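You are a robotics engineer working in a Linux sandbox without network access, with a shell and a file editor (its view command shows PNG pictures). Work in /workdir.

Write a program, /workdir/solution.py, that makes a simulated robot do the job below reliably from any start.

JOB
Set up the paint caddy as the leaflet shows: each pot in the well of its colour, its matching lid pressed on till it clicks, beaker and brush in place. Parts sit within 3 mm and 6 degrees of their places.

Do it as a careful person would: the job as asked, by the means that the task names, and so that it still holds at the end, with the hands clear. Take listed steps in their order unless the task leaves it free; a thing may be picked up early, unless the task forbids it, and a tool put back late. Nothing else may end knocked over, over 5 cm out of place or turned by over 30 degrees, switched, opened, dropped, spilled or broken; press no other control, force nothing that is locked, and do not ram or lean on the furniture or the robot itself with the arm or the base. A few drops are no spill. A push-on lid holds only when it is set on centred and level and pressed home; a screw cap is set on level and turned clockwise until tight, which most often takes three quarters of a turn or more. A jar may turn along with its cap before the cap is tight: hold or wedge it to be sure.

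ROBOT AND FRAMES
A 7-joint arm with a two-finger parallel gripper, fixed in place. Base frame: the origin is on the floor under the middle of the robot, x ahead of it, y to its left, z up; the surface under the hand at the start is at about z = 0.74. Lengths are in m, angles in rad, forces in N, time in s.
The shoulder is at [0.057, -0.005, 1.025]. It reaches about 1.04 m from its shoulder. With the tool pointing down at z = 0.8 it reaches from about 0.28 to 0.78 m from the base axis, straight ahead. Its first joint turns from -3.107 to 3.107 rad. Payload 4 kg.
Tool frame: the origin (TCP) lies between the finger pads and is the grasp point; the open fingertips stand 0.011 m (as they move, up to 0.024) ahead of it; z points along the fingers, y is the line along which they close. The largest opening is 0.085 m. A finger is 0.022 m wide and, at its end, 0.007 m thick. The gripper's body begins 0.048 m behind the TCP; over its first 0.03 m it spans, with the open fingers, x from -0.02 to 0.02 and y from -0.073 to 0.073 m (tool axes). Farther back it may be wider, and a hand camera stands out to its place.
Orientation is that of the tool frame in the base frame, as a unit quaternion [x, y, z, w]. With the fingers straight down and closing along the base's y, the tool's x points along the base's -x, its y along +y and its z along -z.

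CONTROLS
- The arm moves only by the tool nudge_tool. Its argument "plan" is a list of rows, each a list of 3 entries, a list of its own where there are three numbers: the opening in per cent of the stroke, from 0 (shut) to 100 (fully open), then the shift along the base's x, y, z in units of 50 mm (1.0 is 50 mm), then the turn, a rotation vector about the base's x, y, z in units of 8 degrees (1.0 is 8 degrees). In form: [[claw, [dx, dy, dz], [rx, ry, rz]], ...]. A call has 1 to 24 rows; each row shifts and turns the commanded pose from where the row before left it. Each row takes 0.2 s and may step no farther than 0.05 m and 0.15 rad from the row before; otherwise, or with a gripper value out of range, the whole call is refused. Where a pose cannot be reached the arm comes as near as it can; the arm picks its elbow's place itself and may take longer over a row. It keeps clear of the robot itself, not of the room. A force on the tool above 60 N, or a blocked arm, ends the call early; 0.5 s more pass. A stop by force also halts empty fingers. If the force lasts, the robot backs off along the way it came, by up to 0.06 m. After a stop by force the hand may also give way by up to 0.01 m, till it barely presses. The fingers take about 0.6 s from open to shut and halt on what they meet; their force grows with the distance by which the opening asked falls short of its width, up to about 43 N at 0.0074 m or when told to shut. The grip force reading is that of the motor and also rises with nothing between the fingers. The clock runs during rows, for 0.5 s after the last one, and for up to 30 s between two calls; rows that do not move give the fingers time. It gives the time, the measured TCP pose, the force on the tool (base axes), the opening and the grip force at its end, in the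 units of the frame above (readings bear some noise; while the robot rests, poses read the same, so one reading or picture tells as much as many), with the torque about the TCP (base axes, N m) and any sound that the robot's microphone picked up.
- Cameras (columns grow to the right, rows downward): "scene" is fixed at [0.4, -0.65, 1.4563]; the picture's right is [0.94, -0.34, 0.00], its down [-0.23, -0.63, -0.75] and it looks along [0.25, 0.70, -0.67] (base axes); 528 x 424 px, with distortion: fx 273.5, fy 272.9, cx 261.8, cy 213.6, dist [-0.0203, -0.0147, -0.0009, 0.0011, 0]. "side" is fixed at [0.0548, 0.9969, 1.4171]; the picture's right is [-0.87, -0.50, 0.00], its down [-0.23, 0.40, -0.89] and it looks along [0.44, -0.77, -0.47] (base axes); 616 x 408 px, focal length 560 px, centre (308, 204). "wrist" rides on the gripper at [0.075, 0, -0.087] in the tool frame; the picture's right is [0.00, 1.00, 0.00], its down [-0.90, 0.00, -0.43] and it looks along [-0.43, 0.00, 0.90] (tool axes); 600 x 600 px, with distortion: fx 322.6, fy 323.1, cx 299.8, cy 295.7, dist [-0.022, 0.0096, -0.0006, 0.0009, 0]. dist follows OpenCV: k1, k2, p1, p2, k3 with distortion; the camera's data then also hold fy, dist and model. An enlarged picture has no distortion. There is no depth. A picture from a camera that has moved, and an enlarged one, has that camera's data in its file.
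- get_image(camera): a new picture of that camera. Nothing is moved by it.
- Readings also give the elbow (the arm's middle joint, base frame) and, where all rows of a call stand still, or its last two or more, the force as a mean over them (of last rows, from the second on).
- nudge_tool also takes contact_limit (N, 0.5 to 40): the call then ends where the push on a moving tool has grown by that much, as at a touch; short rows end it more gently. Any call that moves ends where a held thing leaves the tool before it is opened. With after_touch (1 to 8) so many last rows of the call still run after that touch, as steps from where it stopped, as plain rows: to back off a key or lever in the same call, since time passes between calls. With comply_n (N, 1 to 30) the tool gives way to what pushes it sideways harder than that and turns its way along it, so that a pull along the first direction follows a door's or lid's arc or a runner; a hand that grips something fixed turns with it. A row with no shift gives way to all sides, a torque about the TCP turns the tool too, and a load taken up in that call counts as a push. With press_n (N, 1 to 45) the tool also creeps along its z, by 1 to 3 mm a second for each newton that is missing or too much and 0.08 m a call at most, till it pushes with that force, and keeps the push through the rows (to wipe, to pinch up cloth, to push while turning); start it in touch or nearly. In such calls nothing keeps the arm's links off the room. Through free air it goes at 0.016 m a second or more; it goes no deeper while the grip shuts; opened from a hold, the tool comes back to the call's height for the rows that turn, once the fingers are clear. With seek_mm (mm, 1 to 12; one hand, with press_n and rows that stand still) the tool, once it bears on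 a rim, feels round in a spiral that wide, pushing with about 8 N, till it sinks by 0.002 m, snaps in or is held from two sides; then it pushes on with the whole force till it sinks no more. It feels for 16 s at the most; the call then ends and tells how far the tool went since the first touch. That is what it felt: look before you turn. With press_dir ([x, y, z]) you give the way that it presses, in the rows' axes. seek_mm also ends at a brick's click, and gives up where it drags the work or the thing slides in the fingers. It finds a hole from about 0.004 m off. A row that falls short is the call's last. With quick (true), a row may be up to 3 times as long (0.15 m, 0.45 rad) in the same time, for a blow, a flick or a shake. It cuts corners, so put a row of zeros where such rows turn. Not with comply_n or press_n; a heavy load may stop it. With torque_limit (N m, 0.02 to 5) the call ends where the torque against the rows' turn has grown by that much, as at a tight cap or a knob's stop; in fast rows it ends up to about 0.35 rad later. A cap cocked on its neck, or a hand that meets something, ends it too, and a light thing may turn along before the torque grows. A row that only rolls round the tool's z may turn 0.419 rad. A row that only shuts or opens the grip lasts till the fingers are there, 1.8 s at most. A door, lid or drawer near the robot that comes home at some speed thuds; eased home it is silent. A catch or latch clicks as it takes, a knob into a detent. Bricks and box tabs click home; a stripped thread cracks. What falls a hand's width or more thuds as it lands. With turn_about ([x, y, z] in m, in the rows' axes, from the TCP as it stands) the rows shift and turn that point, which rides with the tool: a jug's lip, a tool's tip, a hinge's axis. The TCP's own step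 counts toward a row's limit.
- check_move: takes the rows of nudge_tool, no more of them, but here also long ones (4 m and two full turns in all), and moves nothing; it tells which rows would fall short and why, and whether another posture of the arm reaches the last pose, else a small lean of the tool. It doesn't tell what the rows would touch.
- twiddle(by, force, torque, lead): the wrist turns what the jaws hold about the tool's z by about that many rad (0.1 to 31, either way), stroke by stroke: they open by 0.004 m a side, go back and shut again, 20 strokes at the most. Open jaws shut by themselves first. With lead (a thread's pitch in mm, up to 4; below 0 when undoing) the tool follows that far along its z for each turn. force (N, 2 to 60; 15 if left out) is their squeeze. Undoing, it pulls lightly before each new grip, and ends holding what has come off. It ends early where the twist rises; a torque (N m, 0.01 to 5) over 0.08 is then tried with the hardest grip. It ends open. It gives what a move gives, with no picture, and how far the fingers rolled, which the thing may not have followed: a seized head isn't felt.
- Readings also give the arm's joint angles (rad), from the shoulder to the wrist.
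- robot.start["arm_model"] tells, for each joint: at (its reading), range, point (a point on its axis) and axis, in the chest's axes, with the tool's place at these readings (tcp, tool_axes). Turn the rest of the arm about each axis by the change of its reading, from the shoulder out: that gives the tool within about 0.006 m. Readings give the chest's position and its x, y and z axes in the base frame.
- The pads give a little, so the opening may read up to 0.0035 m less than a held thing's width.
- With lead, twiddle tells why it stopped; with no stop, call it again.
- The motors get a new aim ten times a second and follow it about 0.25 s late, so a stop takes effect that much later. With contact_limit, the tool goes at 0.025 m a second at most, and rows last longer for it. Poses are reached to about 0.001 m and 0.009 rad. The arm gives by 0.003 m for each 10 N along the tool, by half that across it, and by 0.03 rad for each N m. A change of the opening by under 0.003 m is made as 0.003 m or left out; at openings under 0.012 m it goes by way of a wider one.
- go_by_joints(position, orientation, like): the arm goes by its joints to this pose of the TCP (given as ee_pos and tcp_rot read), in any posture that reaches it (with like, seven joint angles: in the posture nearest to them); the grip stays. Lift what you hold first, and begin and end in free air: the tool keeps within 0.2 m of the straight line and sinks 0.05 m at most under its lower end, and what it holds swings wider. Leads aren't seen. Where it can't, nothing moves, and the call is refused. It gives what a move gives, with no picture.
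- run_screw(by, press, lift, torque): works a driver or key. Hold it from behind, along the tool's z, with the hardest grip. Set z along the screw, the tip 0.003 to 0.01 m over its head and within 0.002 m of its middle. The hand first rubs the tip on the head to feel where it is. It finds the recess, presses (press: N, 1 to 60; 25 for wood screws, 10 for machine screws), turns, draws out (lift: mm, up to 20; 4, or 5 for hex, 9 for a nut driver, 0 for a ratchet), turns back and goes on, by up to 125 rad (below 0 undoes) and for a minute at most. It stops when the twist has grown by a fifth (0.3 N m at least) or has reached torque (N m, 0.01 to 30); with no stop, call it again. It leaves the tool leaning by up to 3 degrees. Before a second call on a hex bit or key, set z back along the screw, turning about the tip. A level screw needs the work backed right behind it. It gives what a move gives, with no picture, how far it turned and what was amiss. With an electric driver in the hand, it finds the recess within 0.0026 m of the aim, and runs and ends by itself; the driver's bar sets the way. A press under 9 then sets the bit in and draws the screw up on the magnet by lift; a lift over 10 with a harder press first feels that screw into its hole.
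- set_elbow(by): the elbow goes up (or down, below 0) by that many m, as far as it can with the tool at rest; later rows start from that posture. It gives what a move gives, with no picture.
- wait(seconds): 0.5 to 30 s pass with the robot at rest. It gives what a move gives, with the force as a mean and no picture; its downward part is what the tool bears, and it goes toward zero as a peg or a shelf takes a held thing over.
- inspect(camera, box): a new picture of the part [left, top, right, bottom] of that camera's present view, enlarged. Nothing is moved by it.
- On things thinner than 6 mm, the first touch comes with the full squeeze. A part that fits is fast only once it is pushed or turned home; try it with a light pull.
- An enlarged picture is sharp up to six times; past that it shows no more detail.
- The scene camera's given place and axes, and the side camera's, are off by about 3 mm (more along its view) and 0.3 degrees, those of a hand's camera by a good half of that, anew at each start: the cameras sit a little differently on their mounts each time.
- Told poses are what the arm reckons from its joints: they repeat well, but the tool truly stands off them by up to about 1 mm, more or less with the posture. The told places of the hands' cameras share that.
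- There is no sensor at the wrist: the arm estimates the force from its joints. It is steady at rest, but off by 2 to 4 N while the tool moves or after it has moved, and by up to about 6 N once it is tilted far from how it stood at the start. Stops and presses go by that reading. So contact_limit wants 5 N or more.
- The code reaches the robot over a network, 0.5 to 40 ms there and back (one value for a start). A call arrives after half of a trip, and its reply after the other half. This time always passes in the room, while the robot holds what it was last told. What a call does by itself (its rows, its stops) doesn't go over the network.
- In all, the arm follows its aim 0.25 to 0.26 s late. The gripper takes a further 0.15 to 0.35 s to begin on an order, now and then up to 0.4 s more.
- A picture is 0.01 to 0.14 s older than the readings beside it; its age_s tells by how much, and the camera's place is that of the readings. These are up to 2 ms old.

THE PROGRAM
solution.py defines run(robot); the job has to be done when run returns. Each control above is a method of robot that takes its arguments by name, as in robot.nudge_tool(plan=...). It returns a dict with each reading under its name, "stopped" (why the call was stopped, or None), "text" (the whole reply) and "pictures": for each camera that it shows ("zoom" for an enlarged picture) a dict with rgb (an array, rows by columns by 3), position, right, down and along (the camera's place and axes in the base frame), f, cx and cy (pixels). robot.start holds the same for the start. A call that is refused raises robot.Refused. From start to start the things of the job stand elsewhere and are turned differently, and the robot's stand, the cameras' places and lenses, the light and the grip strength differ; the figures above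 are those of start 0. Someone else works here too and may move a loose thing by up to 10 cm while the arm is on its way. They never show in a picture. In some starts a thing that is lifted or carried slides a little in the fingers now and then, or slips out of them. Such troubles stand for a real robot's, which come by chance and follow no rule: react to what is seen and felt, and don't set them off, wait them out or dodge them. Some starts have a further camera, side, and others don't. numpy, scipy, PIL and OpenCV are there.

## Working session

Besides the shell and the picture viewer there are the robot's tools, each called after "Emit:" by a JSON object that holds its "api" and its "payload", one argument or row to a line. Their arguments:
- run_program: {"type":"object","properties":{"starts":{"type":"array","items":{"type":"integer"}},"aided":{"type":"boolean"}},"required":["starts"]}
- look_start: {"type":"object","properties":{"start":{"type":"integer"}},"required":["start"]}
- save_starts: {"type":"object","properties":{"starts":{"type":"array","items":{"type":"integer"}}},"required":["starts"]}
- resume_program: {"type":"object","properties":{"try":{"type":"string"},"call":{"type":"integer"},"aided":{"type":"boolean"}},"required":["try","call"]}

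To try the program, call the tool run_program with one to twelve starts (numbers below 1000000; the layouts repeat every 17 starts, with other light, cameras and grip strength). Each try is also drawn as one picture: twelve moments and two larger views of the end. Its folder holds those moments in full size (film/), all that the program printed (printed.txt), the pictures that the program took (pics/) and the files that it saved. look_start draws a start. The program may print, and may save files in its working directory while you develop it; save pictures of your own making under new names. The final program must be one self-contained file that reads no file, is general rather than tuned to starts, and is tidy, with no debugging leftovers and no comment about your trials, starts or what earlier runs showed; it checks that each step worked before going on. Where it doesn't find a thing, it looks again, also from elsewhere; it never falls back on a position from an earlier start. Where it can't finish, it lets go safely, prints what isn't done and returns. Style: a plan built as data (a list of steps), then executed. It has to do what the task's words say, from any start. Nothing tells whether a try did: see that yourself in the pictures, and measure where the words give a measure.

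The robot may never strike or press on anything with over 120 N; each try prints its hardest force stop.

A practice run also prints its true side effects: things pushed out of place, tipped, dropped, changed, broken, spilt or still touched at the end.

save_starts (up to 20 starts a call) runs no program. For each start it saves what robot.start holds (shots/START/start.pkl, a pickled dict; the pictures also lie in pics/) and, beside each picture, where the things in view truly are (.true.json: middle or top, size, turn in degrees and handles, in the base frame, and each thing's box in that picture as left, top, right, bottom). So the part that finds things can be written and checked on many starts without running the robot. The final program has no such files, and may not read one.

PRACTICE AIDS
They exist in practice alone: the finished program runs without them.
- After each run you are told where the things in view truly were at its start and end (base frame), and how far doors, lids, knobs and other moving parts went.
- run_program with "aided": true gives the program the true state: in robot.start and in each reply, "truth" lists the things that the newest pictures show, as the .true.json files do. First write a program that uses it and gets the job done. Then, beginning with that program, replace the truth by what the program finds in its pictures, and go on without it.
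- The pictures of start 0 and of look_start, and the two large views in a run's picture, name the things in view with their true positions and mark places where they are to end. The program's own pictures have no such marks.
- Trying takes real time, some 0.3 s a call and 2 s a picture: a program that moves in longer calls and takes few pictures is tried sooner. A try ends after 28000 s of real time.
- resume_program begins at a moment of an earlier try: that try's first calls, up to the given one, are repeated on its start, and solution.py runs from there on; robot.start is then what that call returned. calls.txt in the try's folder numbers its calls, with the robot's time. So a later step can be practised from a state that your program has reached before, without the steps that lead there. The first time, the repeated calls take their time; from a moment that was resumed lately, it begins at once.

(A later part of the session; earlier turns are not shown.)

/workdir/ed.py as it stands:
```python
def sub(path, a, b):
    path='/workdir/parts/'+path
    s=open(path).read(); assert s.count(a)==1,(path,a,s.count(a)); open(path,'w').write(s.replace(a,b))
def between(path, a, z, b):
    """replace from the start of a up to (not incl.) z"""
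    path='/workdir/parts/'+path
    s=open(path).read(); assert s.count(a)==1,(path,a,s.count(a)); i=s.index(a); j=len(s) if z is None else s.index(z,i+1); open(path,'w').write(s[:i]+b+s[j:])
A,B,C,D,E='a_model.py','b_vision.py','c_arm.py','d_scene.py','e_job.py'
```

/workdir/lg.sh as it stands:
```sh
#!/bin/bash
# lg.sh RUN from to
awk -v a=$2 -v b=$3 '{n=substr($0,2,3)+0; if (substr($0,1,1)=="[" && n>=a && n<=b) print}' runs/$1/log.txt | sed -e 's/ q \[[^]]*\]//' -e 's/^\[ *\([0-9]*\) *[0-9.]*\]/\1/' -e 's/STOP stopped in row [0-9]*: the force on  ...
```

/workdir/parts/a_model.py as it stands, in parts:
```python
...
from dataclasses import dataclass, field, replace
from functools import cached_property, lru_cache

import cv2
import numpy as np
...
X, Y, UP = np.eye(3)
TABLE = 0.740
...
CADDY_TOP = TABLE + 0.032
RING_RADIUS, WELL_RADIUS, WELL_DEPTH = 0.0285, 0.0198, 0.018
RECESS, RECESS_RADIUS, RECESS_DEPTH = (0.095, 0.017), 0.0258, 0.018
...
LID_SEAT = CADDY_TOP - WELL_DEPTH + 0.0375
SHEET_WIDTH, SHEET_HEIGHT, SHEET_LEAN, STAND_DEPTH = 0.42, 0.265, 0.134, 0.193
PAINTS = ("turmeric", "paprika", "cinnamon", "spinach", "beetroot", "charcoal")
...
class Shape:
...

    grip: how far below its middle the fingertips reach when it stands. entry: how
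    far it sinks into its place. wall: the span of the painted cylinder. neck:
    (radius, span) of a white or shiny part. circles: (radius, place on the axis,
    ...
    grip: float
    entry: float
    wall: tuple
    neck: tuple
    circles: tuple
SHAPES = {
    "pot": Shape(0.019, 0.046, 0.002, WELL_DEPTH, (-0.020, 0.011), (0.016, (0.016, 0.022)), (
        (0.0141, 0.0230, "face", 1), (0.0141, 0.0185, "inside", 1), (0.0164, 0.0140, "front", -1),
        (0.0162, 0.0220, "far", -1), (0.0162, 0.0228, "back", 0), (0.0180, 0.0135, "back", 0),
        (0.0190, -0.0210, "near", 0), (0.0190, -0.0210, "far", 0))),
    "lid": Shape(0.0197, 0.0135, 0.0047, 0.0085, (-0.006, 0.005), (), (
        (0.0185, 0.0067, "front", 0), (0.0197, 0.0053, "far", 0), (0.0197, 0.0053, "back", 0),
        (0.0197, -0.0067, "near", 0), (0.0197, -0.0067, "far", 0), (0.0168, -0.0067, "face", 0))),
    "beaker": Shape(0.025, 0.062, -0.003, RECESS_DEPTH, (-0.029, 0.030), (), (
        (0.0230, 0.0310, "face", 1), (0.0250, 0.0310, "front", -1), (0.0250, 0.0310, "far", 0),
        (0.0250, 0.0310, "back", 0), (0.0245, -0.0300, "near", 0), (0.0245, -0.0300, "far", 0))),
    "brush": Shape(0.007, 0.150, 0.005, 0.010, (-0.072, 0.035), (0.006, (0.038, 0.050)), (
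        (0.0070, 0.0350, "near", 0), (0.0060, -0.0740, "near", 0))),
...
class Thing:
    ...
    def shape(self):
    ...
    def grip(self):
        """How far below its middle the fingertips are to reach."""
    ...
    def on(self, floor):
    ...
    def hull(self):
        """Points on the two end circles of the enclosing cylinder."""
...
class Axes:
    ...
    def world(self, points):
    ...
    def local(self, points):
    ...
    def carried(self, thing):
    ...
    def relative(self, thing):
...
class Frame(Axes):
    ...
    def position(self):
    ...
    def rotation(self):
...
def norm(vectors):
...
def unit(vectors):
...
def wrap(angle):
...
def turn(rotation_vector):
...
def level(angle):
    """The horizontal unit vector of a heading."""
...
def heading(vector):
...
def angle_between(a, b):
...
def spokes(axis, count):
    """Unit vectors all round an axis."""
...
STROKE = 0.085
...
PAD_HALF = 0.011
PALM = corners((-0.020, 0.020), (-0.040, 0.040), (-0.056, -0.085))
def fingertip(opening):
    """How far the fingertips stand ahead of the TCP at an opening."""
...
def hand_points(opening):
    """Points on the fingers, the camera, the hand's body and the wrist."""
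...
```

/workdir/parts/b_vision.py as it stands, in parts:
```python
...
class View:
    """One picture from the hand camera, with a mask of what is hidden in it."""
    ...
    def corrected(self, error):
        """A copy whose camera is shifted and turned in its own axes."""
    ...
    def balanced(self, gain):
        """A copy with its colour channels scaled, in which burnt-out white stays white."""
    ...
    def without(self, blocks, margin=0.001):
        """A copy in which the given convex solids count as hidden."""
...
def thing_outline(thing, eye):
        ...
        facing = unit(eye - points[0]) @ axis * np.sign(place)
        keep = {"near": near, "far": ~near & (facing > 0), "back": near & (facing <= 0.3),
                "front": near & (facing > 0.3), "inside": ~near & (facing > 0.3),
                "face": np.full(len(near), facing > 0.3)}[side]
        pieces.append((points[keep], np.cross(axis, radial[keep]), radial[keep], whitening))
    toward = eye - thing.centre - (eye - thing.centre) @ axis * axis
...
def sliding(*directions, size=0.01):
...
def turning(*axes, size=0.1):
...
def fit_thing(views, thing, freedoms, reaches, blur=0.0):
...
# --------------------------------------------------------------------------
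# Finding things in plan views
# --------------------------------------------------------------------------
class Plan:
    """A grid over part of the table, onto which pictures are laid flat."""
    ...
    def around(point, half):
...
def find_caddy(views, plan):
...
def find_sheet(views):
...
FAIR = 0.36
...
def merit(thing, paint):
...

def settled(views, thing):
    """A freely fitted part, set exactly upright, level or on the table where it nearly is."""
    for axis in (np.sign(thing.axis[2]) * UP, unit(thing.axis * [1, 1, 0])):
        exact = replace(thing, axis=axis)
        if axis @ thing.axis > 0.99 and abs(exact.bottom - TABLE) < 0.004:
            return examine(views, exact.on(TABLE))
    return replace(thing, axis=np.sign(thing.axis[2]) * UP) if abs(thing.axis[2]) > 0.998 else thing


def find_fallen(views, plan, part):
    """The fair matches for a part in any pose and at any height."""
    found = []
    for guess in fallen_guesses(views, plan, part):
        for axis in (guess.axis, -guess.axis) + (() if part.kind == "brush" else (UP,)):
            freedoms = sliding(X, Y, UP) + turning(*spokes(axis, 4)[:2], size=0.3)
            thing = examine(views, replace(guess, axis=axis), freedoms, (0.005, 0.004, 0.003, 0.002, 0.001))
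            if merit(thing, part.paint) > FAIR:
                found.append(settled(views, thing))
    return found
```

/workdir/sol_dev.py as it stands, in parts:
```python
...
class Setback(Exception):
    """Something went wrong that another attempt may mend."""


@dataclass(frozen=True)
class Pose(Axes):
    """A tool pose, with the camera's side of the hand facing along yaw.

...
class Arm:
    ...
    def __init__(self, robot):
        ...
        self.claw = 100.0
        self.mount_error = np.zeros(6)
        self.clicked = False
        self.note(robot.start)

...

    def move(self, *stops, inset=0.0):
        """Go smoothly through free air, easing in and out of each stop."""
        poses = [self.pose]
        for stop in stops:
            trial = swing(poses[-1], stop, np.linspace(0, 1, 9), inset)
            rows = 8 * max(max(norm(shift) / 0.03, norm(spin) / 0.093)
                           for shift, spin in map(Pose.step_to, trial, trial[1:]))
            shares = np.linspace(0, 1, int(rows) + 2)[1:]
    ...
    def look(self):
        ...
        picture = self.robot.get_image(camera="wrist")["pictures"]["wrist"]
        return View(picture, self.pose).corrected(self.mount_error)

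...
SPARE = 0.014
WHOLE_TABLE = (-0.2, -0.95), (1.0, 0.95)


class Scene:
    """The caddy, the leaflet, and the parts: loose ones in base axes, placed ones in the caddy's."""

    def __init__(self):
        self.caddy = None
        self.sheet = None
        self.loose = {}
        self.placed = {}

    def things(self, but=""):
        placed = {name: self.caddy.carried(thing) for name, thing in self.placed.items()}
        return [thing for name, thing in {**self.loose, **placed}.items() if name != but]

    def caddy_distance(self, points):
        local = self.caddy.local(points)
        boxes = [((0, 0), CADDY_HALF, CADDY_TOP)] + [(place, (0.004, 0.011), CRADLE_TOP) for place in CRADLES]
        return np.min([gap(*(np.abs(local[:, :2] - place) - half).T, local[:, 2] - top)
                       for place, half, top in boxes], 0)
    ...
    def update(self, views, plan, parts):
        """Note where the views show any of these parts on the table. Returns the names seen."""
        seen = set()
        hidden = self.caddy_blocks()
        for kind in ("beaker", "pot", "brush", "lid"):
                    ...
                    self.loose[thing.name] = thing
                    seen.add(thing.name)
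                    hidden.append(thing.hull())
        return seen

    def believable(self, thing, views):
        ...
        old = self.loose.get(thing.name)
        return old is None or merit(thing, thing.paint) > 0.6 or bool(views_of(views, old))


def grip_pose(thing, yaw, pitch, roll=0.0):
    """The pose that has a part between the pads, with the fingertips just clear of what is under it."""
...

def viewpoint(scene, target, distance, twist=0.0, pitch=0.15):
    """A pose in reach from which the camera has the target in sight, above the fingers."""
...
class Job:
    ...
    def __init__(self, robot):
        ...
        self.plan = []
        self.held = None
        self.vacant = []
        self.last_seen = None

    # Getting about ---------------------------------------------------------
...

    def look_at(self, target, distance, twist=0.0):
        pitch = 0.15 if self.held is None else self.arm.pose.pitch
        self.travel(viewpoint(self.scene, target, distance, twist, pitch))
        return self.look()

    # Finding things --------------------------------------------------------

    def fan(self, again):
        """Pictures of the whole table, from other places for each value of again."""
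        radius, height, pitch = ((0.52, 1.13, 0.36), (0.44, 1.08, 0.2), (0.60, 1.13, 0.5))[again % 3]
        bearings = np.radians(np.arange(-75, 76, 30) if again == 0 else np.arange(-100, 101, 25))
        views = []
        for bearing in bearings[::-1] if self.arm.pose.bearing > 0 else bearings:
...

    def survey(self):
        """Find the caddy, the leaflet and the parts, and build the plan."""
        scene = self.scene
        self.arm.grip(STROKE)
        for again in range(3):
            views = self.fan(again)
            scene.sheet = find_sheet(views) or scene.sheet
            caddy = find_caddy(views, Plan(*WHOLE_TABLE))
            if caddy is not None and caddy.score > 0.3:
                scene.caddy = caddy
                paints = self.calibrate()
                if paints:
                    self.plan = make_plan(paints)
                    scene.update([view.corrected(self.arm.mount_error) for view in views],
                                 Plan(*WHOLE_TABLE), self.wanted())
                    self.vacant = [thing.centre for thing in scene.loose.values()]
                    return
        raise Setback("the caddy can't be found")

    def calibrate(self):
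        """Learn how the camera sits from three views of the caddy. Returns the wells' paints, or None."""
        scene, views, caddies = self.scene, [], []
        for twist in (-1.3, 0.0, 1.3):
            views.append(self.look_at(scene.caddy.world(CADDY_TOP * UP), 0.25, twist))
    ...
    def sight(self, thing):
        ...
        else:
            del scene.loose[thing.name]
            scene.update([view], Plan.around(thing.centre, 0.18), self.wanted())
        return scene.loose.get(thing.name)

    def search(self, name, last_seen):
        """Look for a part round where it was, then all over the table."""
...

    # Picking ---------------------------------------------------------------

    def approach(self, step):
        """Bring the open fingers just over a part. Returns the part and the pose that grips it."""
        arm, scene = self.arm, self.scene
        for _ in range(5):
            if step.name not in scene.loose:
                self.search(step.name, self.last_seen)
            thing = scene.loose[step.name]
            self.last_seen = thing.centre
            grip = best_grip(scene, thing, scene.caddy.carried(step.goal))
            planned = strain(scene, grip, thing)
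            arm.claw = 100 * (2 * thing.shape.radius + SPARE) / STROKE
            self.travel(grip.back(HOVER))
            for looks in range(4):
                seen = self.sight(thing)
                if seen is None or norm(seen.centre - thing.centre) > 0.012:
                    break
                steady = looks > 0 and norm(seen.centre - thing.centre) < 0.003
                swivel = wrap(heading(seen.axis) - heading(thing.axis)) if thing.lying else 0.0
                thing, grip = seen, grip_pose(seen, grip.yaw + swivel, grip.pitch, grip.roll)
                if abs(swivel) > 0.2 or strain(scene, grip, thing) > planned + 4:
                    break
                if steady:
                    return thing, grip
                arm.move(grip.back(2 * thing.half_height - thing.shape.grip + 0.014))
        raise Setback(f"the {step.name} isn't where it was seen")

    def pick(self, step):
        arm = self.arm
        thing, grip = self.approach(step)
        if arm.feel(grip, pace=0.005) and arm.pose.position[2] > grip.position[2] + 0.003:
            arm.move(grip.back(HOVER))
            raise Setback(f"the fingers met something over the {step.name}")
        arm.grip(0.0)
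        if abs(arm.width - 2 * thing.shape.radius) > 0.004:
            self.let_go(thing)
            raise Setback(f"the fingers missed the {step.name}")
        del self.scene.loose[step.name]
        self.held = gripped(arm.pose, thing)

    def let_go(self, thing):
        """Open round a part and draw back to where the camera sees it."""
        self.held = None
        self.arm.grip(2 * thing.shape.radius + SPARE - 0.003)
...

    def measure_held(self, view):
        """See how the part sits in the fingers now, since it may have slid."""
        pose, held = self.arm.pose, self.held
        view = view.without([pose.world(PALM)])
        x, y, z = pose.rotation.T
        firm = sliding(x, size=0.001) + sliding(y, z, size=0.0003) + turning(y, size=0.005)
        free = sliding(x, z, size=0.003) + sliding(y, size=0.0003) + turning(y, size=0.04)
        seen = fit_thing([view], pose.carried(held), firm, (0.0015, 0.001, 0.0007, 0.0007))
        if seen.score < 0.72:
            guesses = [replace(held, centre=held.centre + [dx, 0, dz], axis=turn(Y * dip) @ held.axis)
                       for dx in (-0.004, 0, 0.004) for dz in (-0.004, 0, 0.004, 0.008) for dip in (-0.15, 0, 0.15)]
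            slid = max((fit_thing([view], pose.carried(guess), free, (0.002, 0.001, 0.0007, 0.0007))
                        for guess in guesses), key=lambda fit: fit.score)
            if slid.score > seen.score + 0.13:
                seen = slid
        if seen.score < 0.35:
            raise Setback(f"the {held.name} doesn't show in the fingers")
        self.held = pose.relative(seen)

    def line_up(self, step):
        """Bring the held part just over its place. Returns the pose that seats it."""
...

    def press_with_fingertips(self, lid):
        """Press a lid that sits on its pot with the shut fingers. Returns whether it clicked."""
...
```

```bash
cd /workdir && ./lg.sh 010_start8 94 103; echo; ./lg.sh 010_start11 22 31; echo; ./lg.sh 009_start2 235 248; echo; ./lg.sh 009_start4 24 34; echo; ./lg.sh 010_start16 370 395
```

```text
94 sight beetroot pot c [728.3 87.1 763. ] ax [ 0. 0. 57.3] sc 0.83 merit 0.78
95 nudge 2 p [721.5 86.8 823.9] F [ 1. -0.1 0.6] w 52.4 g 0 
96 sight beetroot pot c [728.6 87. 763. ] ax [ 0. 0. 57.3] sc 0.93 merit 0.82
96 grip [726.8 86.8 784.9] tw 0 pi 7.0 ro 0.0 reach 83
97 nudge 8 G p [727. 86.7 784.3] F [-0.2 1.2 1. ] w 52.4 g 0 
98 nudge 1 p [727.1 87. 784.9] F [-0.4 1. 0.8] w 37.5 g 40 
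99 nudge 3 p [726.9 86.4 863.7] F [ 0.1 -0.5 -0.3] w 0.0 g 28 STOP stopped in row 3: the held thing left the tool; the commanded p
99 PRINT Setback: the arm was stopped in row 3: the held thing left the tool; the commanded pose is now the measured one
100 nudge 1 p [726.9 86.5 863.6] F [ 0.5 -0.6 -0.2] w 85.3 g 0 
101 nudge 5 p [726.9 86.5 863.7] F [ 0.4 -0.6 -0.1] w 85.3 g 0 
101 SEARCH beetroot pot [0.7 0.1 0.7]
102 nudge 4 p [681.1 79.8 942.6] F [ 0.9 -0.5 -0.3] w 85.3 g 0 

22 sight turmeric pot c [719.9 51.3 763. ] ax [ 0. 0. 57.3] sc 0.82 merit 0.71
23 nudge 2 p [720.2 51.3 822.4] F [0.7 0.8 1.4] w 51.9 g 0 
24 sight turmeric pot c [719.8 51. 763. ] ax [ 0. 0. 57.3] sc 0.87 merit 0.67
24 grip [719.8 51. 783.8] tw 0 pi 0.0 ro 0.0 reach 56
25 nudge 8 G p [719.8 51.9 784.5] F [ 0. -1.3 1.5] w 51.9 g 0 
26 nudge 1 p [719.5 50.8 784.5] F [ 0.6 -0.7 1.3] w 37.7 g 32 
27 nudge 3 p [720.6 51.2 863.1] F [-1.6 -0.6 -1.1] w 26.5 g 0 STOP stopped in row 3: the held thing left the tool; the commanded p
27 PRINT Setback: the arm was stopped in row 3: the held thing left the tool; the commanded pose is now the measured one
28 nudge 1 p [720.5 51.2 863. ] F [-1.5 -0.5 -1.1] w 85.3 g 0 
29 nudge 5 p [720.5 51.2 863. ] F [-1.5 -0.5 -1.2] w 85.3 g 0 
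29 SEARCH turmeric pot [0.7 0.1 0.7]
30 nudge 4 p [675.1 46.9 943.3] F [ 0.3 1.4 -0.5] w 85.3 g 0 

235 nudge 2 p [ 74.9 -626.1 790.4] F [-0.6 0.6 1.4] w 53.5 g 0 
236 sight beetroot lid c [ 74.4 -625.4 746.8] ax [ 0. 0. 57.3] sc 0.79 merit 0.76
236 grip [ 74.4 -625.4 764.6] tw -0 pi 0.0 ro 0.0 reach 102
237 nudge 6 G p [ 73.7 -624.7 763.4] F [0.3 0.2 2.1] w 53.2 g 0 
238 nudge 1 p [ 73.7 -624.8 763.7] F [0.3 0.2 2.1] w 39.2 g 29 
239 nudge 3 p [ 74. -625.6 845.6] F [0.5 1.9 0.7] w 39.2 g 30 
240 nudge 13 p [ 206.3 -613.3 848.5] F [0.8 1.3 1.4] w 28.3 g 0 STOP stopped in row 6: the held thing left the tool; the commanded
240 PRINT Setback: the arm was stopped in row 6: the held thing left the tool; the commanded pose is now the measured one
241 nudge 1 p [ 206.6 -613.4 848.3] F [-0.4 1.2 0.5] w 85.1 g 0 
242 nudge 5 p [ 206.7 -613.4 848.3] F [-0.3 1.2 0.5] w 85.1 g 0 
242 SEARCH beetroot lid [ 0.2 -0.6 0.7]
243 nudge 4 p [ 195. -567.4 942.3] F [-0.2 1. -0.4] w 85.1 g 0 
244 best_grip [ 140.2 -619. 764.6] tw 0 pi 0.0 ro 0.0 reach 103 strain 6.6
245 nudge 5 p [ 140.1 -619.7 849.5] F [-0.1 1.9 -0.2] w 53.2 g 0 
246 sight beetroot lid c [ 140.1 -619. 746.8] ax [ 0. 0. 57.3] sc 0.70 merit 0.70
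247 nudge 2 p [ 141.1 -619.8 790.6] F [0.5 0.5 0.7] w 53.2 g 0 
248 sight beetroot lid c [ 140.2 -619. 746.8] ax [ 0. 0. 57.3] sc 0.81 merit 0.78
248 grip [ 140.2 -619. 764.6] tw 0 pi 0.0 ro 0.0 reach 103

24 sight turmeric pot c [510.7 391.2 763. ] ax [ 0. 0. 57.3] sc 0.85 merit 0.73
24 grip [510.7 391.2 783.8] tw 0 pi 0.0 ro 0.0 reach 119
25 nudge 8 G p [509.8 391.2 783.1] F [-0.3 -0.6 -0.5] w 51.9 g 0 
26 nudge 1 p [510. 391.2 783.3] F [-0.1 -0.5 -0.4] w 38.1 g 39 
27 nudge 3 p [509.5 391.3 861.9] F [-1.3 -0.4 -1.5] w 38.1 g 39 
28 nudge 7 p [605.1 283.5 861.3] F [ 1.2 -1. -1. ] w 15.2 g 2 STOP stopped in row 6: the held thing left the tool; the commanded p
28 PRINT Setback: the arm was stopped in row 6: the held thing left the tool; the commanded pose is now the measured one
29 nudge 1 p [605.3 283.2 860.9] F [-0.4 -0.2 -1. ] w 85.1 g 0 
30 nudge 5 p [605.3 283.2 860.9] F [-0.4 -0.1 -1. ] w 85.1 g 0 
30 SEARCH turmeric pot [0.6 0.3 0.7]
31 nudge 4 p [564.4 263.1 943.2] F [-0.8 -0.2 -0.4] w 85.1 g 0 
32 best_grip [573.1 338.9 783.8] tw 0 pi 0.0 ro 0.0 reach 101 strain 0.2
33 nudge 4 p [572.9 338.5 868.5] F [ 0.7 -0.2 -0.7] w 51.9 g 0 
34 sight turmeric pot c [573.4 338.2 763. ] ax [ 0. 0. 57.3] sc 0.79 merit 0.76

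370 nudge 20 p [ 492.5 -103.1 860.9] F [ 0.2 -0.1 -1.2] w 13.5 g 34 
371 held0 brush c [-1.5 0. 21.8] ax [-55.6 0. -14. ] sc 0.78 merit 0.76
371 held brush c [-2.1 -0.5 18.1] ax [-56.9 -0. -6.5] sc 0.63 merit 0.61
371 caddy True [565. -99.4 0.1] yaw -89.95 sc 0.92
372 nudge 2 p [494.1 -98.8 819. ] F [ 0.2 -1.2 -0.1] w 13.5 g 35 
373 held0 brush c [-2.1 -0.5 18.1] ax [-56.9 -0. -6.5] sc 0.63 merit 0.61
373 held brush c [-2.1 -0.1 18. ] ax [-56.9 -0. -6.6] sc 0.51 merit 0.50
373 caddy True [565.1 -99.3 0.9] yaw -89.92 sc 0.95
373 seat [493.2 -99.4 803. ] tw 102 pi 6.6 ro 0.0 reach 84
374 nudge 2 G p [493.1 -99.9 816.6] F [-0.4 -1. -1.1] w 13.5 g 34 
375 nudge 2 G p [493.6 -99.8 813.9] F [-0.2 -0.6 -2. ] w 13.5 g 34 
376 nudge 3 G p [493.3 -99.2 809.6] F [ 0. -2. 2.1] w 13.5 g 34 
377 nudge 3 G p [493.3 -99.1 809. ] F [ 1. -0.8 -0.8] w 13.5 g 34 TOUCH
378 nudge 3 G p [493.8 -99.3 808.9] F [ 0.1 -0.6 0.1] w 13.5 g 34 TOUCH
378 lower short 5.9
379 nudge 1 p [492.4 -98.8 833.1] F [-0.1 -0.7 -0.5] w 13.5 g 34 
379 PRINT Setback: the brush caught on an edge
380 nudge 1 p [ 492.9 -100.1 858.9] F [-0.5 -0.4 -0.1] w 13.5 g 34 
381 nudge 1 p [492.8 -98.6 857.8] F [-1.1 -0.1 0.3] w 13.5 g 34 
382 held0 brush c [-2.1 -0.1 18. ] ax [-56.9 -0. -6.6] sc 0.51 merit 0.50
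382 held brush c [-1.7 -0.8 11.7] ax [-57. -0. -5.9] sc 0.64 merit 0.63
382 caddy True [564.8 -99.4 0.2] yaw -89.97 sc 0.91
383 nudge 2 p [493.7 -99.1 813.2] F [ 0.6 -1.4 -0.9] w 13.5 g 33 
384 held0 brush c [-1.7 -0.8 11.7] ax [-57. -0. -5.9] sc 0.64 merit 0.63
384 held brush c [-1.9 0.1 18.7] ax [-56.7 -0. -8.1] sc 0.60 merit 0.59
384 caddy True [565.3 -99.6 0.6] yaw -90.02 sc 0.94
385 nudge 1 p [ 493.4 -100.3 821. ] F [-0.3 -0.5 -1.2] w 13.5 g 34 
386 held0 brush c [-1.9 0.1 18.7] ax [-56.7 -0. -8.1] sc 0.60 merit 0.59
386 held brush c [-1.9 0.2 18.7] ax [-56.7 -0. -8.2] sc 0.55 merit 0.53
386 caddy True [565.1 -99.7 0.4] yaw -89.93 sc 0.93
386 seat [ 492.9 -100.6 803.2] tw 102 pi 8.2 ro 0.0 reach 82
387 nudge 2 G p [ 493.4 -100.7 816.6] F [ 0.5 -0.3 -0.2] w 13.5 g 34 
388 nudge 2 G p [ 492.8 -100.7 814. ] F [ 0. -0.4 0.1] w 13.5 g 34 
389 nudge 3 G p [ 493. -100.4 808.9] F [-0.3 0.3 0.2] w 13.5 g 34 
390 nudge 3 G p [ 493.1 -100.5 807.8] F [0.3 0.1 0.8] w 13.5 g 34 TOUCH
391 nudge 3 G p [ 492.8 -100.8 807.4] F [ 0.2 -0.4 0.1] w 13.5 g 34 TOUCH
391 lower short 4.2
392 nudge 1 p [ 492.8 -100.7 807.4] F [ 0.8 -0.1 0.6] w 25.7 g 0 
393 nudge 3 p [ 492.4 -111.9 891.2] F [-0.1 -0.8 -0.1] w 25.7 g 0 
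394 caddy True [564.9 -99.7 -0.1] yaw -89.99 sc 0.89
394 check True brush (array([-0.1, 0.3, -0. ]), 0.78)
395 nudge 4 p [ 492.1 -112.2 1001.1] F [-1. -1.9 2.1] w 25.7 g 0 
395 PRINT The caddy is set up.
```

```bash
cd /workdir && cat > /tmp/e1.py <<'EOF'
from ed import *
sub(A,'(0.0190, -0.0210, "near", 0), (0.0190, -0.0210, "far", 0))),','(0.0190, -0.0210, "steep", 0), (0.0170, -0.0230, "flat", 0))),')
sub(B,'''        keep = {"near": near, "far": ~near & (facing > 0), "back": near & (facing <= 0.3),
                "front": near & (facing > 0.3), "inside": ~near & (facing > 0.3),
                "face": np.full(len(near), facing > 0.3)}[side]
''','''        rim, end_on = near != (facing > 0), abs(facing) > 0.55
        keep = {"near": near, "far": ~near & (facing > 0), "back": near & (facing <= 0.3),
                "front": near & (facing > 0.3), "inside": ~near & (facing > 0.3),
                "face": np.full(len(near), facing > 0.3), "steep": rim & end_on, "flat": rim & ~end_on}[side]
''')
between(B,'def settled(',None,'''def settled(views, thing):
    """A freely fitted part, set plumb or level on the table or the caddy if that suits about as well."""
    options = [replace(thing, score=thing.score - 0.08)]
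    for axis in (np.sign(thing.axis[2]) * UP, unit(thing.axis * [1, 1, 0])):
        exact = replace(thing, axis=axis)
        if axis @ thing.axis > 0.98:
            options += [examine(views, exact.on(floor)) for floor in FLOORS if abs(exact.bottom - floor) < 0.008]
    return max(options, key=lambda option: merit(option, thing.paint))


def find_fallen(views, plan, part):
    """The fair matches for a part in any pose and at any height, the best first."""
    found = []
    for guess in fallen_guesses(views, plan, part):
        for axis in (guess.axis, -guess.axis) + (() if part.kind == "brush" else (UP, -UP)):
            freedoms = sliding(X, Y, UP) + turning(*spokes(axis, 4)[:2], size=0.3)
            thing = examine(views, replace(guess, axis=axis), freedoms, (0.005, 0.004, 0.003, 0.002, 0.001))
            if merit(thing, part.paint) > FAIR:
                found.append(settled(views, thing))
    return sorted(found, key=lambda thing: -merit(thing, part.paint))
''')
sub(A,'''SHEET_WIDTH, SHEET''','''FLOORS = TABLE, CADDY_TOP - WELL_DEPTH, CADDY_TOP
SHEET_WIDTH, SHEET''')
sub(C,'''        self.mount_error = np.zeros(6)
''','''        self.mount_error = np.zeros(6)
        self.colour_gain = np.ones(3)
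''')
sub(C,'return View(picture, self.pose).corrected(self.mount_error)','return View(picture, self.pose).corrected(self.mount_error).balanced(self.colour_gain)')
sub(C,'''    def move(self, *stops, inset=0.0):
        """Go smoothly through free air, easing in and out of each stop."""
        poses = [self.pose]
''','''    def move(self, *stops, inset=0.0):
        """Go smoothly through free air, easing in and out of each stop; more gently with a load."""
        poses, speed = [self.pose], 0.7 if self.claw == 0 else 1.0
''')
sub(C,'''            rows = 8 * max(max(norm(shift) / 0.03, norm(spin) / 0.093)
                           for shift''','''            rows = 8 / speed * max(max(norm(shift) / 0.03, norm(spin) / 0.093)
                                   for shift''')

between(D,'class Scene:','    def things(','''class Scene:
    """The caddy, the leaflet, and the parts: loose ones in base axes, placed ones in the caddy's."""

    def __init__(self):
        self.caddy = None
        self.sheet = None
        self.loose = {}
        self.placed = {}
        self.last_seen = {}
        self.table_spots = []

    def lose(self, name, point):
        self.loose.pop(name, None)
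        self.placed.pop(name, None)
        self.last_seen[name] = np.array([*point[:2], TABLE + 0.015])

''')
between(D,'def grip_pose(','def viewpoint(','''    def update_fallen(self, views, plan, part):
        """Note where the views show a part that may lie anyhow."""
        for thing in find_fallen(views, plan, part):
            if self.could_rest(thing):
                self.loose[thing.name] = thing
                return

    def could_rest(self, thing):
        """Whether a part in this pose is inside nothing else, and borne by something."""
        on_table = abs(thing.bottom - TABLE) < 0.001 and (thing.plumb or abs(thing.axis[2]) < 0.01)
        return (thing.bottom > TABLE - 0.004 and self.clearances(thing.centre[None], thing.name).min() > -0.003
                and (on_table or self.clearances(thing.hull(), thing.name)[:-1].min() < 0.006))

    def roomy_spots(self, name):
        """The places on the table with the most room round them, within easy reach."""
        def worth(spot):
            room = self.clearances(spot[None], name)[:-1].min()
            return min(room, 0.14) - 0.3 * abs(norm((spot - SHOULDER)[:2]) - 0.5)

        return sorted(self.table_spots, key=worth, reverse=True)[:6]


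def grip_pose(thing, yaw, pitch, roll=0.0):
    """The pose that has a part between the pads, with the fingertips just clear of what is under it."""
    radius = thing.shape.radius
    on_edge = np.array([-0.008 * np.sin(pitch), 0, fingertip(2 * radius)])
    depth = thing.grip - (PAD_HALF - abs(on_edge[0])) * abs(np.sin(pitch)) - (radius + 0.011) * abs(np.sin(roll))
    in_hand = on_edge + Pose(thing.centre, yaw, pitch).rotation.T @ UP * depth
    pose = Pose(thing.centre, yaw, pitch, roll)
    return pose.shifted(-pose.rotation @ in_hand)


def resting_pitch(held):
    """The hand's pitch at which a held part stands upright, or the brush lies level."""
    forward, _, down = held.axis
    return np.arctan(down / forward) if held.kind == "brush" else np.arctan2(forward, -down)


def seat_pose(held, goal, yaw):
    """The pose that puts a held part, given in tool axes, at its goal.

    The yaw counts only for a part that is to stand; the brush sets its own.
    """
    pitch = resting_pitch(held)
    if not goal.plumb:
        yaw = heading(goal.axis) - heading(Pose(goal.centre, 0.0, pitch).rotation @ held.axis)
    pose = Pose(goal.centre, yaw, pitch)
    return pose.shifted(-pose.rotation @ held.centre)


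def strain(scene, pose, thing):
    """How awkward it is to take or leave a part in this pose; infinite if it can't be done."""
    way = [pose, pose.back(0.03), pose.back(HOVER), pose.raised(0.03), pose.raised(HOVER + 0.015)]
    reach = min(station.reach for station in way)
    if reach < 0:
        return np.inf
    hand = hand_points(round(2 * thing.shape.radius + SPARE, 3))
    room = scene.clearances(np.vstack([station.world(hand) for station in way]), thing.name)
    if room.min() < 0.0005:
        return np.inf
    return (12 * np.sum(np.maximum(0, 1 - room / 0.016)**2) + 4 * max(0, 1 - reach / 0.05)**2
            + 0.3 * pose.twist**2 + 3 * pose.pitch**2 + 4 * abs(pose.pitch) + 20 * abs(pose.roll))


def least_strain(scene, poses, thing):
    return min(((strain(scene, pose, thing), pose) for pose in poses), key=lambda pair: pair[0])


def free_yaws(point):
    return heading(point - SHOULDER) + np.radians(np.arange(-135, 136, 15))


def best_seat(scene, held, goal):
    """The strain and pose for seating a held part; the strain is infinite if it needs another grip."""
    if not SEAT_PITCH[0] < resting_pitch(held) < SEAT_PITCH[1]:
        return np.inf, None
    yaws = free_yaws(goal.centre) if goal.plumb else [0.0]
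    return least_strain(scene, [seat_pose(held, goal, yaw) for yaw in yaws], goal)


def best_rest(scene, held, goal):
    """The strain, the pose and the part for setting it down on the table, as near upright as may be."""
    options = []
    for spot in scene.roomy_spots(held.name):
        for share in (1.0, 0.8, 0.6):
            pitch = np.clip(resting_pitch(held), *share * MOST_PITCH)
            for yaw in free_yaws(spot)[::2]:
                pose = Pose(spot, yaw, pitch)
                part = replace(pose.carried(held), centre=spot).on(TABLE)
                pose = pose.shifted(part.centre - pose.world(held.centre))
                if scene.clearances(np.vstack([part.hull(), part.centre]), part.name)[:-1].min() > 0.015:
                    cost = strain(scene, pose, part) + 30 * abs(pitch - resting_pitch(held))
                    options.append((cost + awkward_lie(part, goal), pose, part))
    return min(options, key=lambda option: option[0], default=(np.inf, None, None))


def awkward_lie(part, goal):
    """A cost for a lying part's heading: best is as at its goal, or else not away from the robot."""
    own, wanted = (wrap(heading(thing.axis) - heading(thing.centre - SHOULDER)) for thing in (part, goal))
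    if goal.plumb:
        return 10 * norm(part.axis[:2]) * max(0.0, np.cos(own))
    return 3 * abs(abs(own) - abs(wanted))


def grip_choices(scene, thing):
    """Yield (strain, pose) of the best grip for each way the part can sit in the hand."""
    fallen = thing.kind != "brush" and thing.axis[2] < 0.98
    for pitch in np.radians([0, 7, 14, -7, 21, -14, 28, 35, -25] + [-33, -42, 45, 55] * fallen):
        if thing.plumb:
            yield least_strain(scene, [grip_pose(thing, yaw, pitch) for yaw in free_yaws(thing.centre)], thing)
            continue
        for end in (heading(thing.axis), heading(-thing.axis)):
            options = []
            for skew in (0.0, -0.2, 0.2, -0.4, 0.4):
                rolls = (0.0,) if skew else (0.0, -0.08, 0.08, -0.16, 0.16)
                cost, pose = least_strain(scene, [grip_pose(thing, end + skew, pitch, r) for r in rolls], thing)
                options.append((cost + 15 * abs(skew), pose))
            yield min(options, key=lambda pair: pair[0])


def gripped(pose, thing):
    """A part in tool axes, once the closing pads have centred and squared it."""
    held = pose.relative(thing)
    return replace(held, centre=held.centre * [1, 0, 1], axis=unit(held.axis * [1, 0, 1]))


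def best_grip(scene, thing, goal):
    """The easiest grip from which the goal is in reach, or else the one that best rights the part."""
    best, choice = np.inf, None
    for cost, pose in grip_choices(scene, thing):
        if cost < best:
            held = gripped(pose, thing)
            tilt_left = abs(resting_pitch(held) - np.clip(resting_pitch(held), *MOST_PITCH))
            cost += min(best_seat(scene, held, goal)[0], 200 + 60 * tilt_left)
        if cost < best:
            best, choice = cost, pose
    if choice is None:
        raise Setback(f"there is no way to grip the {thing.name}")
    return choice


''')
sub(D,'''bool(views_of(views, old))


    def update_fallen''','''bool(views_of(views, old))

    def update_fallen''')
sub(D,'''WHOLE_TABLE =''','''SEAT_PITCH, MOST_PITCH = (-0.5, 0.7), np.array([-0.78, 1.0])
WHOLE_TABLE =''')
sub(D,'''        """Note where the views show any of these parts on the table. Returns the names seen."""
        seen = set()
''','''        """Note where the views show any of these parts on the table."""
''')
sub(D,'''                    seen.add(thing.name)
''','')
sub(D,'''        return seen
''','')
EOF
PYTHONPATH=. python3 /tmp/e1.py && python3 t6.py
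```

```text
4.6136252880096436
[ 0.6 -1.1  0. ] [ 0.25 -0.97  0.  ] 0.77
[ 0.6 -1.1  0. ] [ 0.25 -0.97  0.  ] 0.77
[ 0.6 -1.1  0. ] [ 0.25 -0.97  0.  ] 0.77
[-4.4  0.8  0. ] [-0.97 -0.24  0.  ] 0.56
[ 0.6 -0.7  0. ] [-0.24  0.97  0.  ] 0.53
[ 0.6 -0.7  0. ] [-0.24  0.97  0.  ] 0.53
[ 0.6 -0.7  0. ] [-0.24  0.97  0.  ] 0.53
[ 3.9  5.1 14. ] [0.96 0.29 0.  ] 0.42
4.429481506347656
[-0.6 -1.1  0. ] [ 0.2  -0.98  0.  ] 0.79
[-0.6 -1.1  0. ] [ 0.2  -0.98  0.  ] 0.79
[-0.6 -1.1  0. ] [ 0.2  -0.98  0.  ] 0.79
[-0.6 -1.1  0. ] [ 0.2  -0.98  0.  ] 0.79
[-0.6 -1.1  0. ] [ 0.2  -0.98  0.  ] 0.79
[-0.6 -1.1  0. ] [ 0.2  -0.98  0.  ] 0.79
[3.7 3.6 0. ] [0.98 0.21 0.  ] 0.56
[-0.7 -0.6  0. ] [-0.2   0.98  0.  ] 0.52
```

```bash
cd /workdir && cat > /tmp/e2.py <<'EOF'
from ed import *
sub(D,'''            for skew in (0.0, -0.2, 0.2, -0.4, 0.4):
''','''            for skew in (0.0, -0.2, 0.2) + (-0.4, 0.4) * (thing.kind != "lid"):
''')
sub(E,'''        self.held = None
        self.vacant = []
        self.last_seen = None
''','''        self.held = None
        self.clicked = set()
''')
between(E,'    def look_at(','    # Finding things','''    def look_at(self, target, distance, twist=0.0):
        pitch = 0.15 if self.held is None else np.clip(self.arm.pose.pitch, -0.2, 0.4)
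        self.travel(viewpoint(self.scene, target, distance, twist, pitch))
        return self.look()

    def look_round(self, target, again):
        """Three pictures of a place from different sides, and from other sides for each value of again."""
        outward = heading(target - SHOULDER)
        sides = ((1.9, 0.7), (np.pi, 0.0), (-1.9, -0.7)) if again == 0 else ((-1.0, -1.5), (0.0, 0.0), (1.0, 1.5))
        return [self.look_at(target + 0.09 * level(outward + side), 0.25, twist) for side, twist in sides]

''')
between(E,'    def survey(','    def calibrate(','''    def survey(self):
        """Find the caddy, the leaflet and the parts, and build the plan."""
        arm, scene = self.arm, self.scene
        arm.grip(STROKE)
        for again in range(4):
            views = self.fan(again)
            caddy = find_caddy(views, Plan(*WHOLE_TABLE))
            if caddy is None or caddy.score < 0.3:
                continue
            gain = white_balance(views, caddy)
            arm.colour_gain = arm.colour_gain * gain
            views = [view.balanced(gain) for view in views]
            scene.caddy, scene.sheet = caddy, find_sheet(views) or scene.sheet
            paints = self.calibrate()
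            if paints:
                self.plan = make_plan(paints)
                scene.update([view.corrected(arm.mount_error) for view in views], Plan(*WHOLE_TABLE), self.wanted())
                scene.table_spots = [(a.centre + b.centre) / 2 * [1, 1, 0] + (TABLE + 0.02) * UP
                                     for a, b in combinations_with_replacement(scene.loose.values(), 2)]
                return
        raise Setback("the caddy can't be found")

''')
sub(A,'from functools import cached_property, lru_cache\n','from functools import cached_property, lru_cache\nfrom itertools import combinations_with_replacement\n')
sub(E,'''            del scene.loose[thing.name]
            scene.update([view]''','''            scene.lose(thing.name, thing.centre)
            scene.update([view]''')
between(E,'    def search(','    # Picking','''    def search(self, part):
        """Look for a part round where it was last seen, then all over the table."""
        scene, last_seen = self.scene, self.scene.last_seen.get(part.name)
        self.arm.grip(STROKE)
        for again in range(2 if last_seen is None else 0, 4):
            if again < 2:
                views, plan = self.look_round(last_seen, again), Plan.around(last_seen, 0.25)
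            else:
                views, plan = self.fan(again - 1), Plan(*WHOLE_TABLE)
            scene.update(views, plan, self.wanted())
            if part.name not in scene.loose:
                scene.update_fallen(views, plan, part)
            if part.name in scene.loose:
                return
        raise NotFound(f"the {part.name} can't be found")

''')
sub(C,'''    """Something went wrong that another attempt may mend."""
''','''    """Something went wrong that another attempt may mend."""


class NotFound(Setback):
    """A search of the whole table came to nothing."""
''')
between(E,'    def approach(','    def pick(','''    def approach(self, step):
        """Bring the open fingers just over a part. Returns the part and the pose that grips it."""
        arm, scene = self.arm, self.scene
        for _ in range(4):
            if step.name not in scene.loose:
                break
            thing = scene.loose[step.name]
            grip = best_grip(scene, thing, scene.caddy.carried(step.goal))
            planned = strain(scene, grip, thing)
            arm.claw = 100 * (2 * thing.shape.radius + SPARE) / STROKE
            self.travel(grip.back(HOVER))
            for looks in range(4):
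                seen = self.sight(thing)
                if seen is None or norm(seen.centre - thing.centre) > 0.012 or seen.axis @ thing.axis < 0.98:
                    break
                steady = looks > 0 and norm(seen.centre - thing.centre) < 0.003
                swivel = 0.0 if thing.plumb else wrap(heading(seen.axis) - heading(thing.axis))
                thing, grip = seen, grip_pose(seen, grip.yaw + swivel, grip.pitch, grip.roll)
                if strain(scene, grip, thing) > planned + 4:
                    break
                if steady:
                    return thing, grip
                depth = fingertip(2 * thing.shape.radius) - grip.local(thing.hull())[:, 2].min()
                arm.move(grip.back(min(depth + 0.014, 0.055)))
        raise Setback(f"the {step.name} isn't where it was seen")

''')
between(E,'    def pick(','    def let_go(','''    def pick(self, step):
        arm = self.arm
        thing, grip = self.approach(step)
        if arm.feel(grip, pace=0.005) and norm(arm.pose.position - grip.position) > 0.0035:
            arm.move(grip.back(HOVER))
            self.scene.lose(step.name, thing.centre)
            raise Setback(f"the fingers met something over the {step.name}")
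        arm.grip(0.0)
        if abs(arm.width - 2 * thing.shape.radius) > 0.004:
            self.let_go(thing)
            self.scene.lose(step.name, thing.centre)
            raise Setback(f"the fingers missed the {step.name}")
        del self.scene.loose[step.name]
        self.held = gripped(arm.pose, thing)

''')
between(E,'    def measure_held(','    def line_up(','''    def measure_held(self, view):
        """See how the part sits in the fingers now, since it may have slid."""
        pose, held = self.arm.pose, self.held
        view = view.without([pose.world(PALM)])
        x, y, z = pose.rotation.T
        firm = sliding(x, size=0.001) + sliding(y, z, size=0.0003) + turning(y, size=0.005)
        free = sliding(x, z, size=0.003) + sliding(y, size=0.0003) + turning(y, size=0.04)
        seen = fit_thing([view], pose.carried(held), firm, (0.0015, 0.001, 0.0007, 0.0007))
        if seen.score < 0.72:
            guesses = [pose.carried(replace(held, centre=held.centre + [dx, 0, dz], axis=turn(Y * dip) @ held.axis))
                       for dx in (-0.004, 0, 0.004) for dz in (-0.004, 0, 0.004, 0.008) for dip in (-0.15, 0, 0.15)]
            slid = max((fit_thing([view], guess, free, (0.002, 0.001, 0.0007, 0.0007)) for guess in guesses),
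                       key=lambda fit: fit.score)
            if slid.score > seen.score + 0.13:
                seen = slid
        if seen.score < 0.35 or self.arm.width < held.shape.radius:
            raise Setback(f"the {held.name} doesn't show in the fingers")
        self.held = pose.relative(seen)

''')
between(E,'    def press_with_fingertips(',None,'''    def press_with_fingertips(self, step):
        """Press a lid that sits on its pot with the shut fingers, till it clicks."""
        arm, scene = self.arm, self.scene
        lid = scene.caddy.carried(scene.placed[step.name])
        top = lid.centre + lid.half_height * UP
        poses = [Pose(top, yaw, pitch).back(fingertip(0.0)) for pitch in (0.0, 0.15, -0.15, 0.3)
                 for yaw in free_yaws(top)]
        pose = least_strain(scene, poses, lid)[1]
        arm.grip(0.0)
        self.travel(pose.raised(0.012))
        arm.clicked = False
        if not arm.feel(pose.raised(0.005), limit=6.0, pace=0.002):
            arm.feel(pose.raised(-0.003), limit=6.0, pace=0.0008)
        if arm.clicked or self.press(32.0):
            self.clicked.add(step.name)
        arm.move(pose.back(HOVER))
        arm.grip(STROKE)
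        if not self.check(step, self.look()):
            raise Setback(f"the {step.name} isn't seen in its place")
        if step.name not in self.clicked:
            raise Setback(f"the {step.name} didn't click")

    def put_aside(self, step):
        """Set the held part down on the table, so that it can be gripped anew."""
        scene = self.scene
        cost, pose, part = best_rest(scene, self.held, scene.caddy.carried(step.goal))
        if np.isinf(cost):
            raise Setback(f"there is no room to set the {step.name} down")
        self.travel(pose.raised(0.025))
        self.arm.feel(pose.raised(-0.005), limit=7.0, pace=0.003)
        if abs(pose.pitch - resting_pitch(self.held)) < 0.01:
            scene.loose[step.name] = part
        else:
            scene.lose(step.name, part.centre)
        self.let_go(part)

    def place(self, step):
        arm = self.arm
        seat = self.line_up(step)
        if seat is None:
            self.put_aside(step)
            raise Setback(f"the {step.name} needs another grip")
        arm.clicked = False
        if self.lower(seat, step.goal.shape.entry) > step.goal.shape.play and not arm.clicked:
            arm.move(seat.raised(step.goal.shape.entry + 0.02))
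            raise Setback(f"the {step.name} caught on an edge")
        if step.needs and (arm.clicked or self.press(26.0)):
            self.clicked.add(step.name)
        self.scene.loose[step.name] = self.scene.caddy.carried(step.goal)
        self.let_go(step.goal)
        if not self.check(step, self.look()):
            raise Setback(f"the {step.name} isn't seen in its place")

    def check(self, step, *views):
        """See whether any of the views shows a part in its place, and file it as placed or as lost."""
        scene = self.scene
        for view in views:
            self.track_caddy(view.without([scene.caddy.carried(step.goal).hull()]))
            goal = scene.caddy.carried(step.goal)
            seen = examine([view], goal, reaches=(0.003, 0.002, 0.001))
            if (merit(seen, goal.paint) > 0.3 and norm(seen.centre - goal.centre) < 0.0025
                    and angle_between(seen.axis, goal.axis) < np.radians(4)):
                scene.loose.pop(step.name, None)
                scene.placed[step.name] = scene.caddy.relative(seen)
                return True
        scene.lose(step.name, goal.centre)
        return False

    # Steps -----------------------------------------------------------------

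    def done(self, step):
        return step.name in self.scene.placed and (not step.needs or step.name in self.clicked)

    def advance(self, step):
        """Take a step on from wherever it stands."""
        scene = self.scene
        if self.held is None and step.name not in scene.placed:
            if step.name not in scene.loose and not self.is_home(step):
                self.search(step.goal)
            if not self.is_home(step):
                self.clicked.discard(step.name)
                self.pick(step)
        if self.held is not None:
            self.place(step)
        if not self.done(step):
            self.press_with_fingertips(step)

    def is_home(self, step):
        """Whether a part that was last seen at its place proves to be in it."""
        scene = self.scene
        goal, thing = scene.caddy.carried(step.goal), scene.loose.get(step.name)
        where = scene.last_seen.get(step.name) if thing is None else thing.centre
        if step.name not in scene.placed and where is not None and norm((where - goal.centre)[:2]) < 0.008:
            if not self.check(step, *[self.look_at(goal.centre, 0.2, twist) for twist in (0.0, 1.0)]) and thing:
                scene.loose[step.name] = thing
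        return step.name in scene.placed

    def carry_out(self, step):
        """Do one step, with fresh attempts after setbacks."""
        failures_in_hand = 0
        for _ in range(8):
            try:
                if failures_in_hand >= 2:
                    self.put_aside(step)
                self.advance(step)
                return
            except (Setback, self.arm.robot.Refused) as setback:
                print(f"Setback: {setback}")
                self.check_grip()
                failures_in_hand = 0 if self.held is None else failures_in_hand + 1
                if isinstance(setback, NotFound):
                    return
        if self.held is not None:
            self.put_aside(step)

    def check_grip(self):
        """Feel whether the held part is still there; if not, it will lie somewhere under the hand."""
        if self.held is not None:
            self.arm.wait(3)
            if self.arm.width < self.held.shape.radius:
                self.scene.lose(self.held.name, self.arm.pose.position)
                self.held = None

    def review(self):
        """Look the caddy over, and strike off the parts that are no longer in their places."""
        scene = self.scene
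        self.arm.grip(STROKE)
        self.seek_caddy()
        views = [self.look_at(scene.caddy.world(CADDY_TOP * UP), 0.22, twist) for twist in (-1.0, 1.0)]
        covered = {step.needs for step in self.plan if step.name in scene.placed}
        for step in self.plan:
            if step.name in scene.placed and step.name not in covered:
                self.check(step, *views)

    def work(self):
        """Run the plan, and once more for whatever the review finds amiss."""
        for _ in range(2):
            for step in self.plan:
                if not self.done(step) and (not step.needs or step.needs in self.scene.placed):
                    self.carry_out(step)
            self.review()
            if all(map(self.done, self.plan)):
                return

    def stand_clear(self):
        """Set down anything that is still held, and lift the hand away."""
        arm = self.arm
        if self.held is not None:
            arm.feel(arm.pose.raised(TABLE - arm.pose.carried(self.held).bottom), limit=7.0)
            self.let_go(self.held)
        arm.move(arm.pose.at_height(max(1.0, arm.pose.position[2])))


def run(robot):
    job = Job(robot)
    for stage in (job.survey, job.work, job.stand_clear):
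        try:
            stage()
        except (Setback, robot.Refused) as setback:
            print(f"Setback: {setback}")
    undone = [step.name for step in job.plan if not job.done(step)] if job.plan else ["the whole job"]
    print("Not done: " + ", ".join(undone) if undone else "The caddy is set up.")
''')
sub(A,'''    far it sinks into its place. wall:''','''    far it sinks into its place; play: how much of that it may fall short. wall:''')
sub(A,'''    entry: float
''','''    entry: float
    play: float
''')
sub(A,'0.002, WELL_DEPTH, (','0.002, WELL_DEPTH, 0.008, (')
sub(A,'0.0047, 0.0085, (','0.0047, 0.0085, 0.005, (')
sub(A,'-0.003, RECESS_DEPTH, (','-0.003, RECESS_DEPTH, 0.008, (')
sub(A,'0.005, 0.010, (','0.005, 0.010, 0.008, (')
EOF
PYTHONPATH=. python3 /tmp/e2.py && python3 -c "import dev" && sed -n 36,48p parts/a_model.py
```

```text
@dataclass(frozen=True)
class Shape:
    """A round part, in coordinates along its axis from its middle.

    grip: how far below its middle the fingertips reach when it stands. entry: how
    far it sinks into its place; play: how much of that it may fall short. wall: the span of the painted cylinder. neck:
    (radius, span) of a white or shiny part. circles: (radius, place on the axis,
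    the side from which it shows, whitening outward as +1, -1 or 0 for any edge).
    """
    radius: float
    length: float
    grip: float
```

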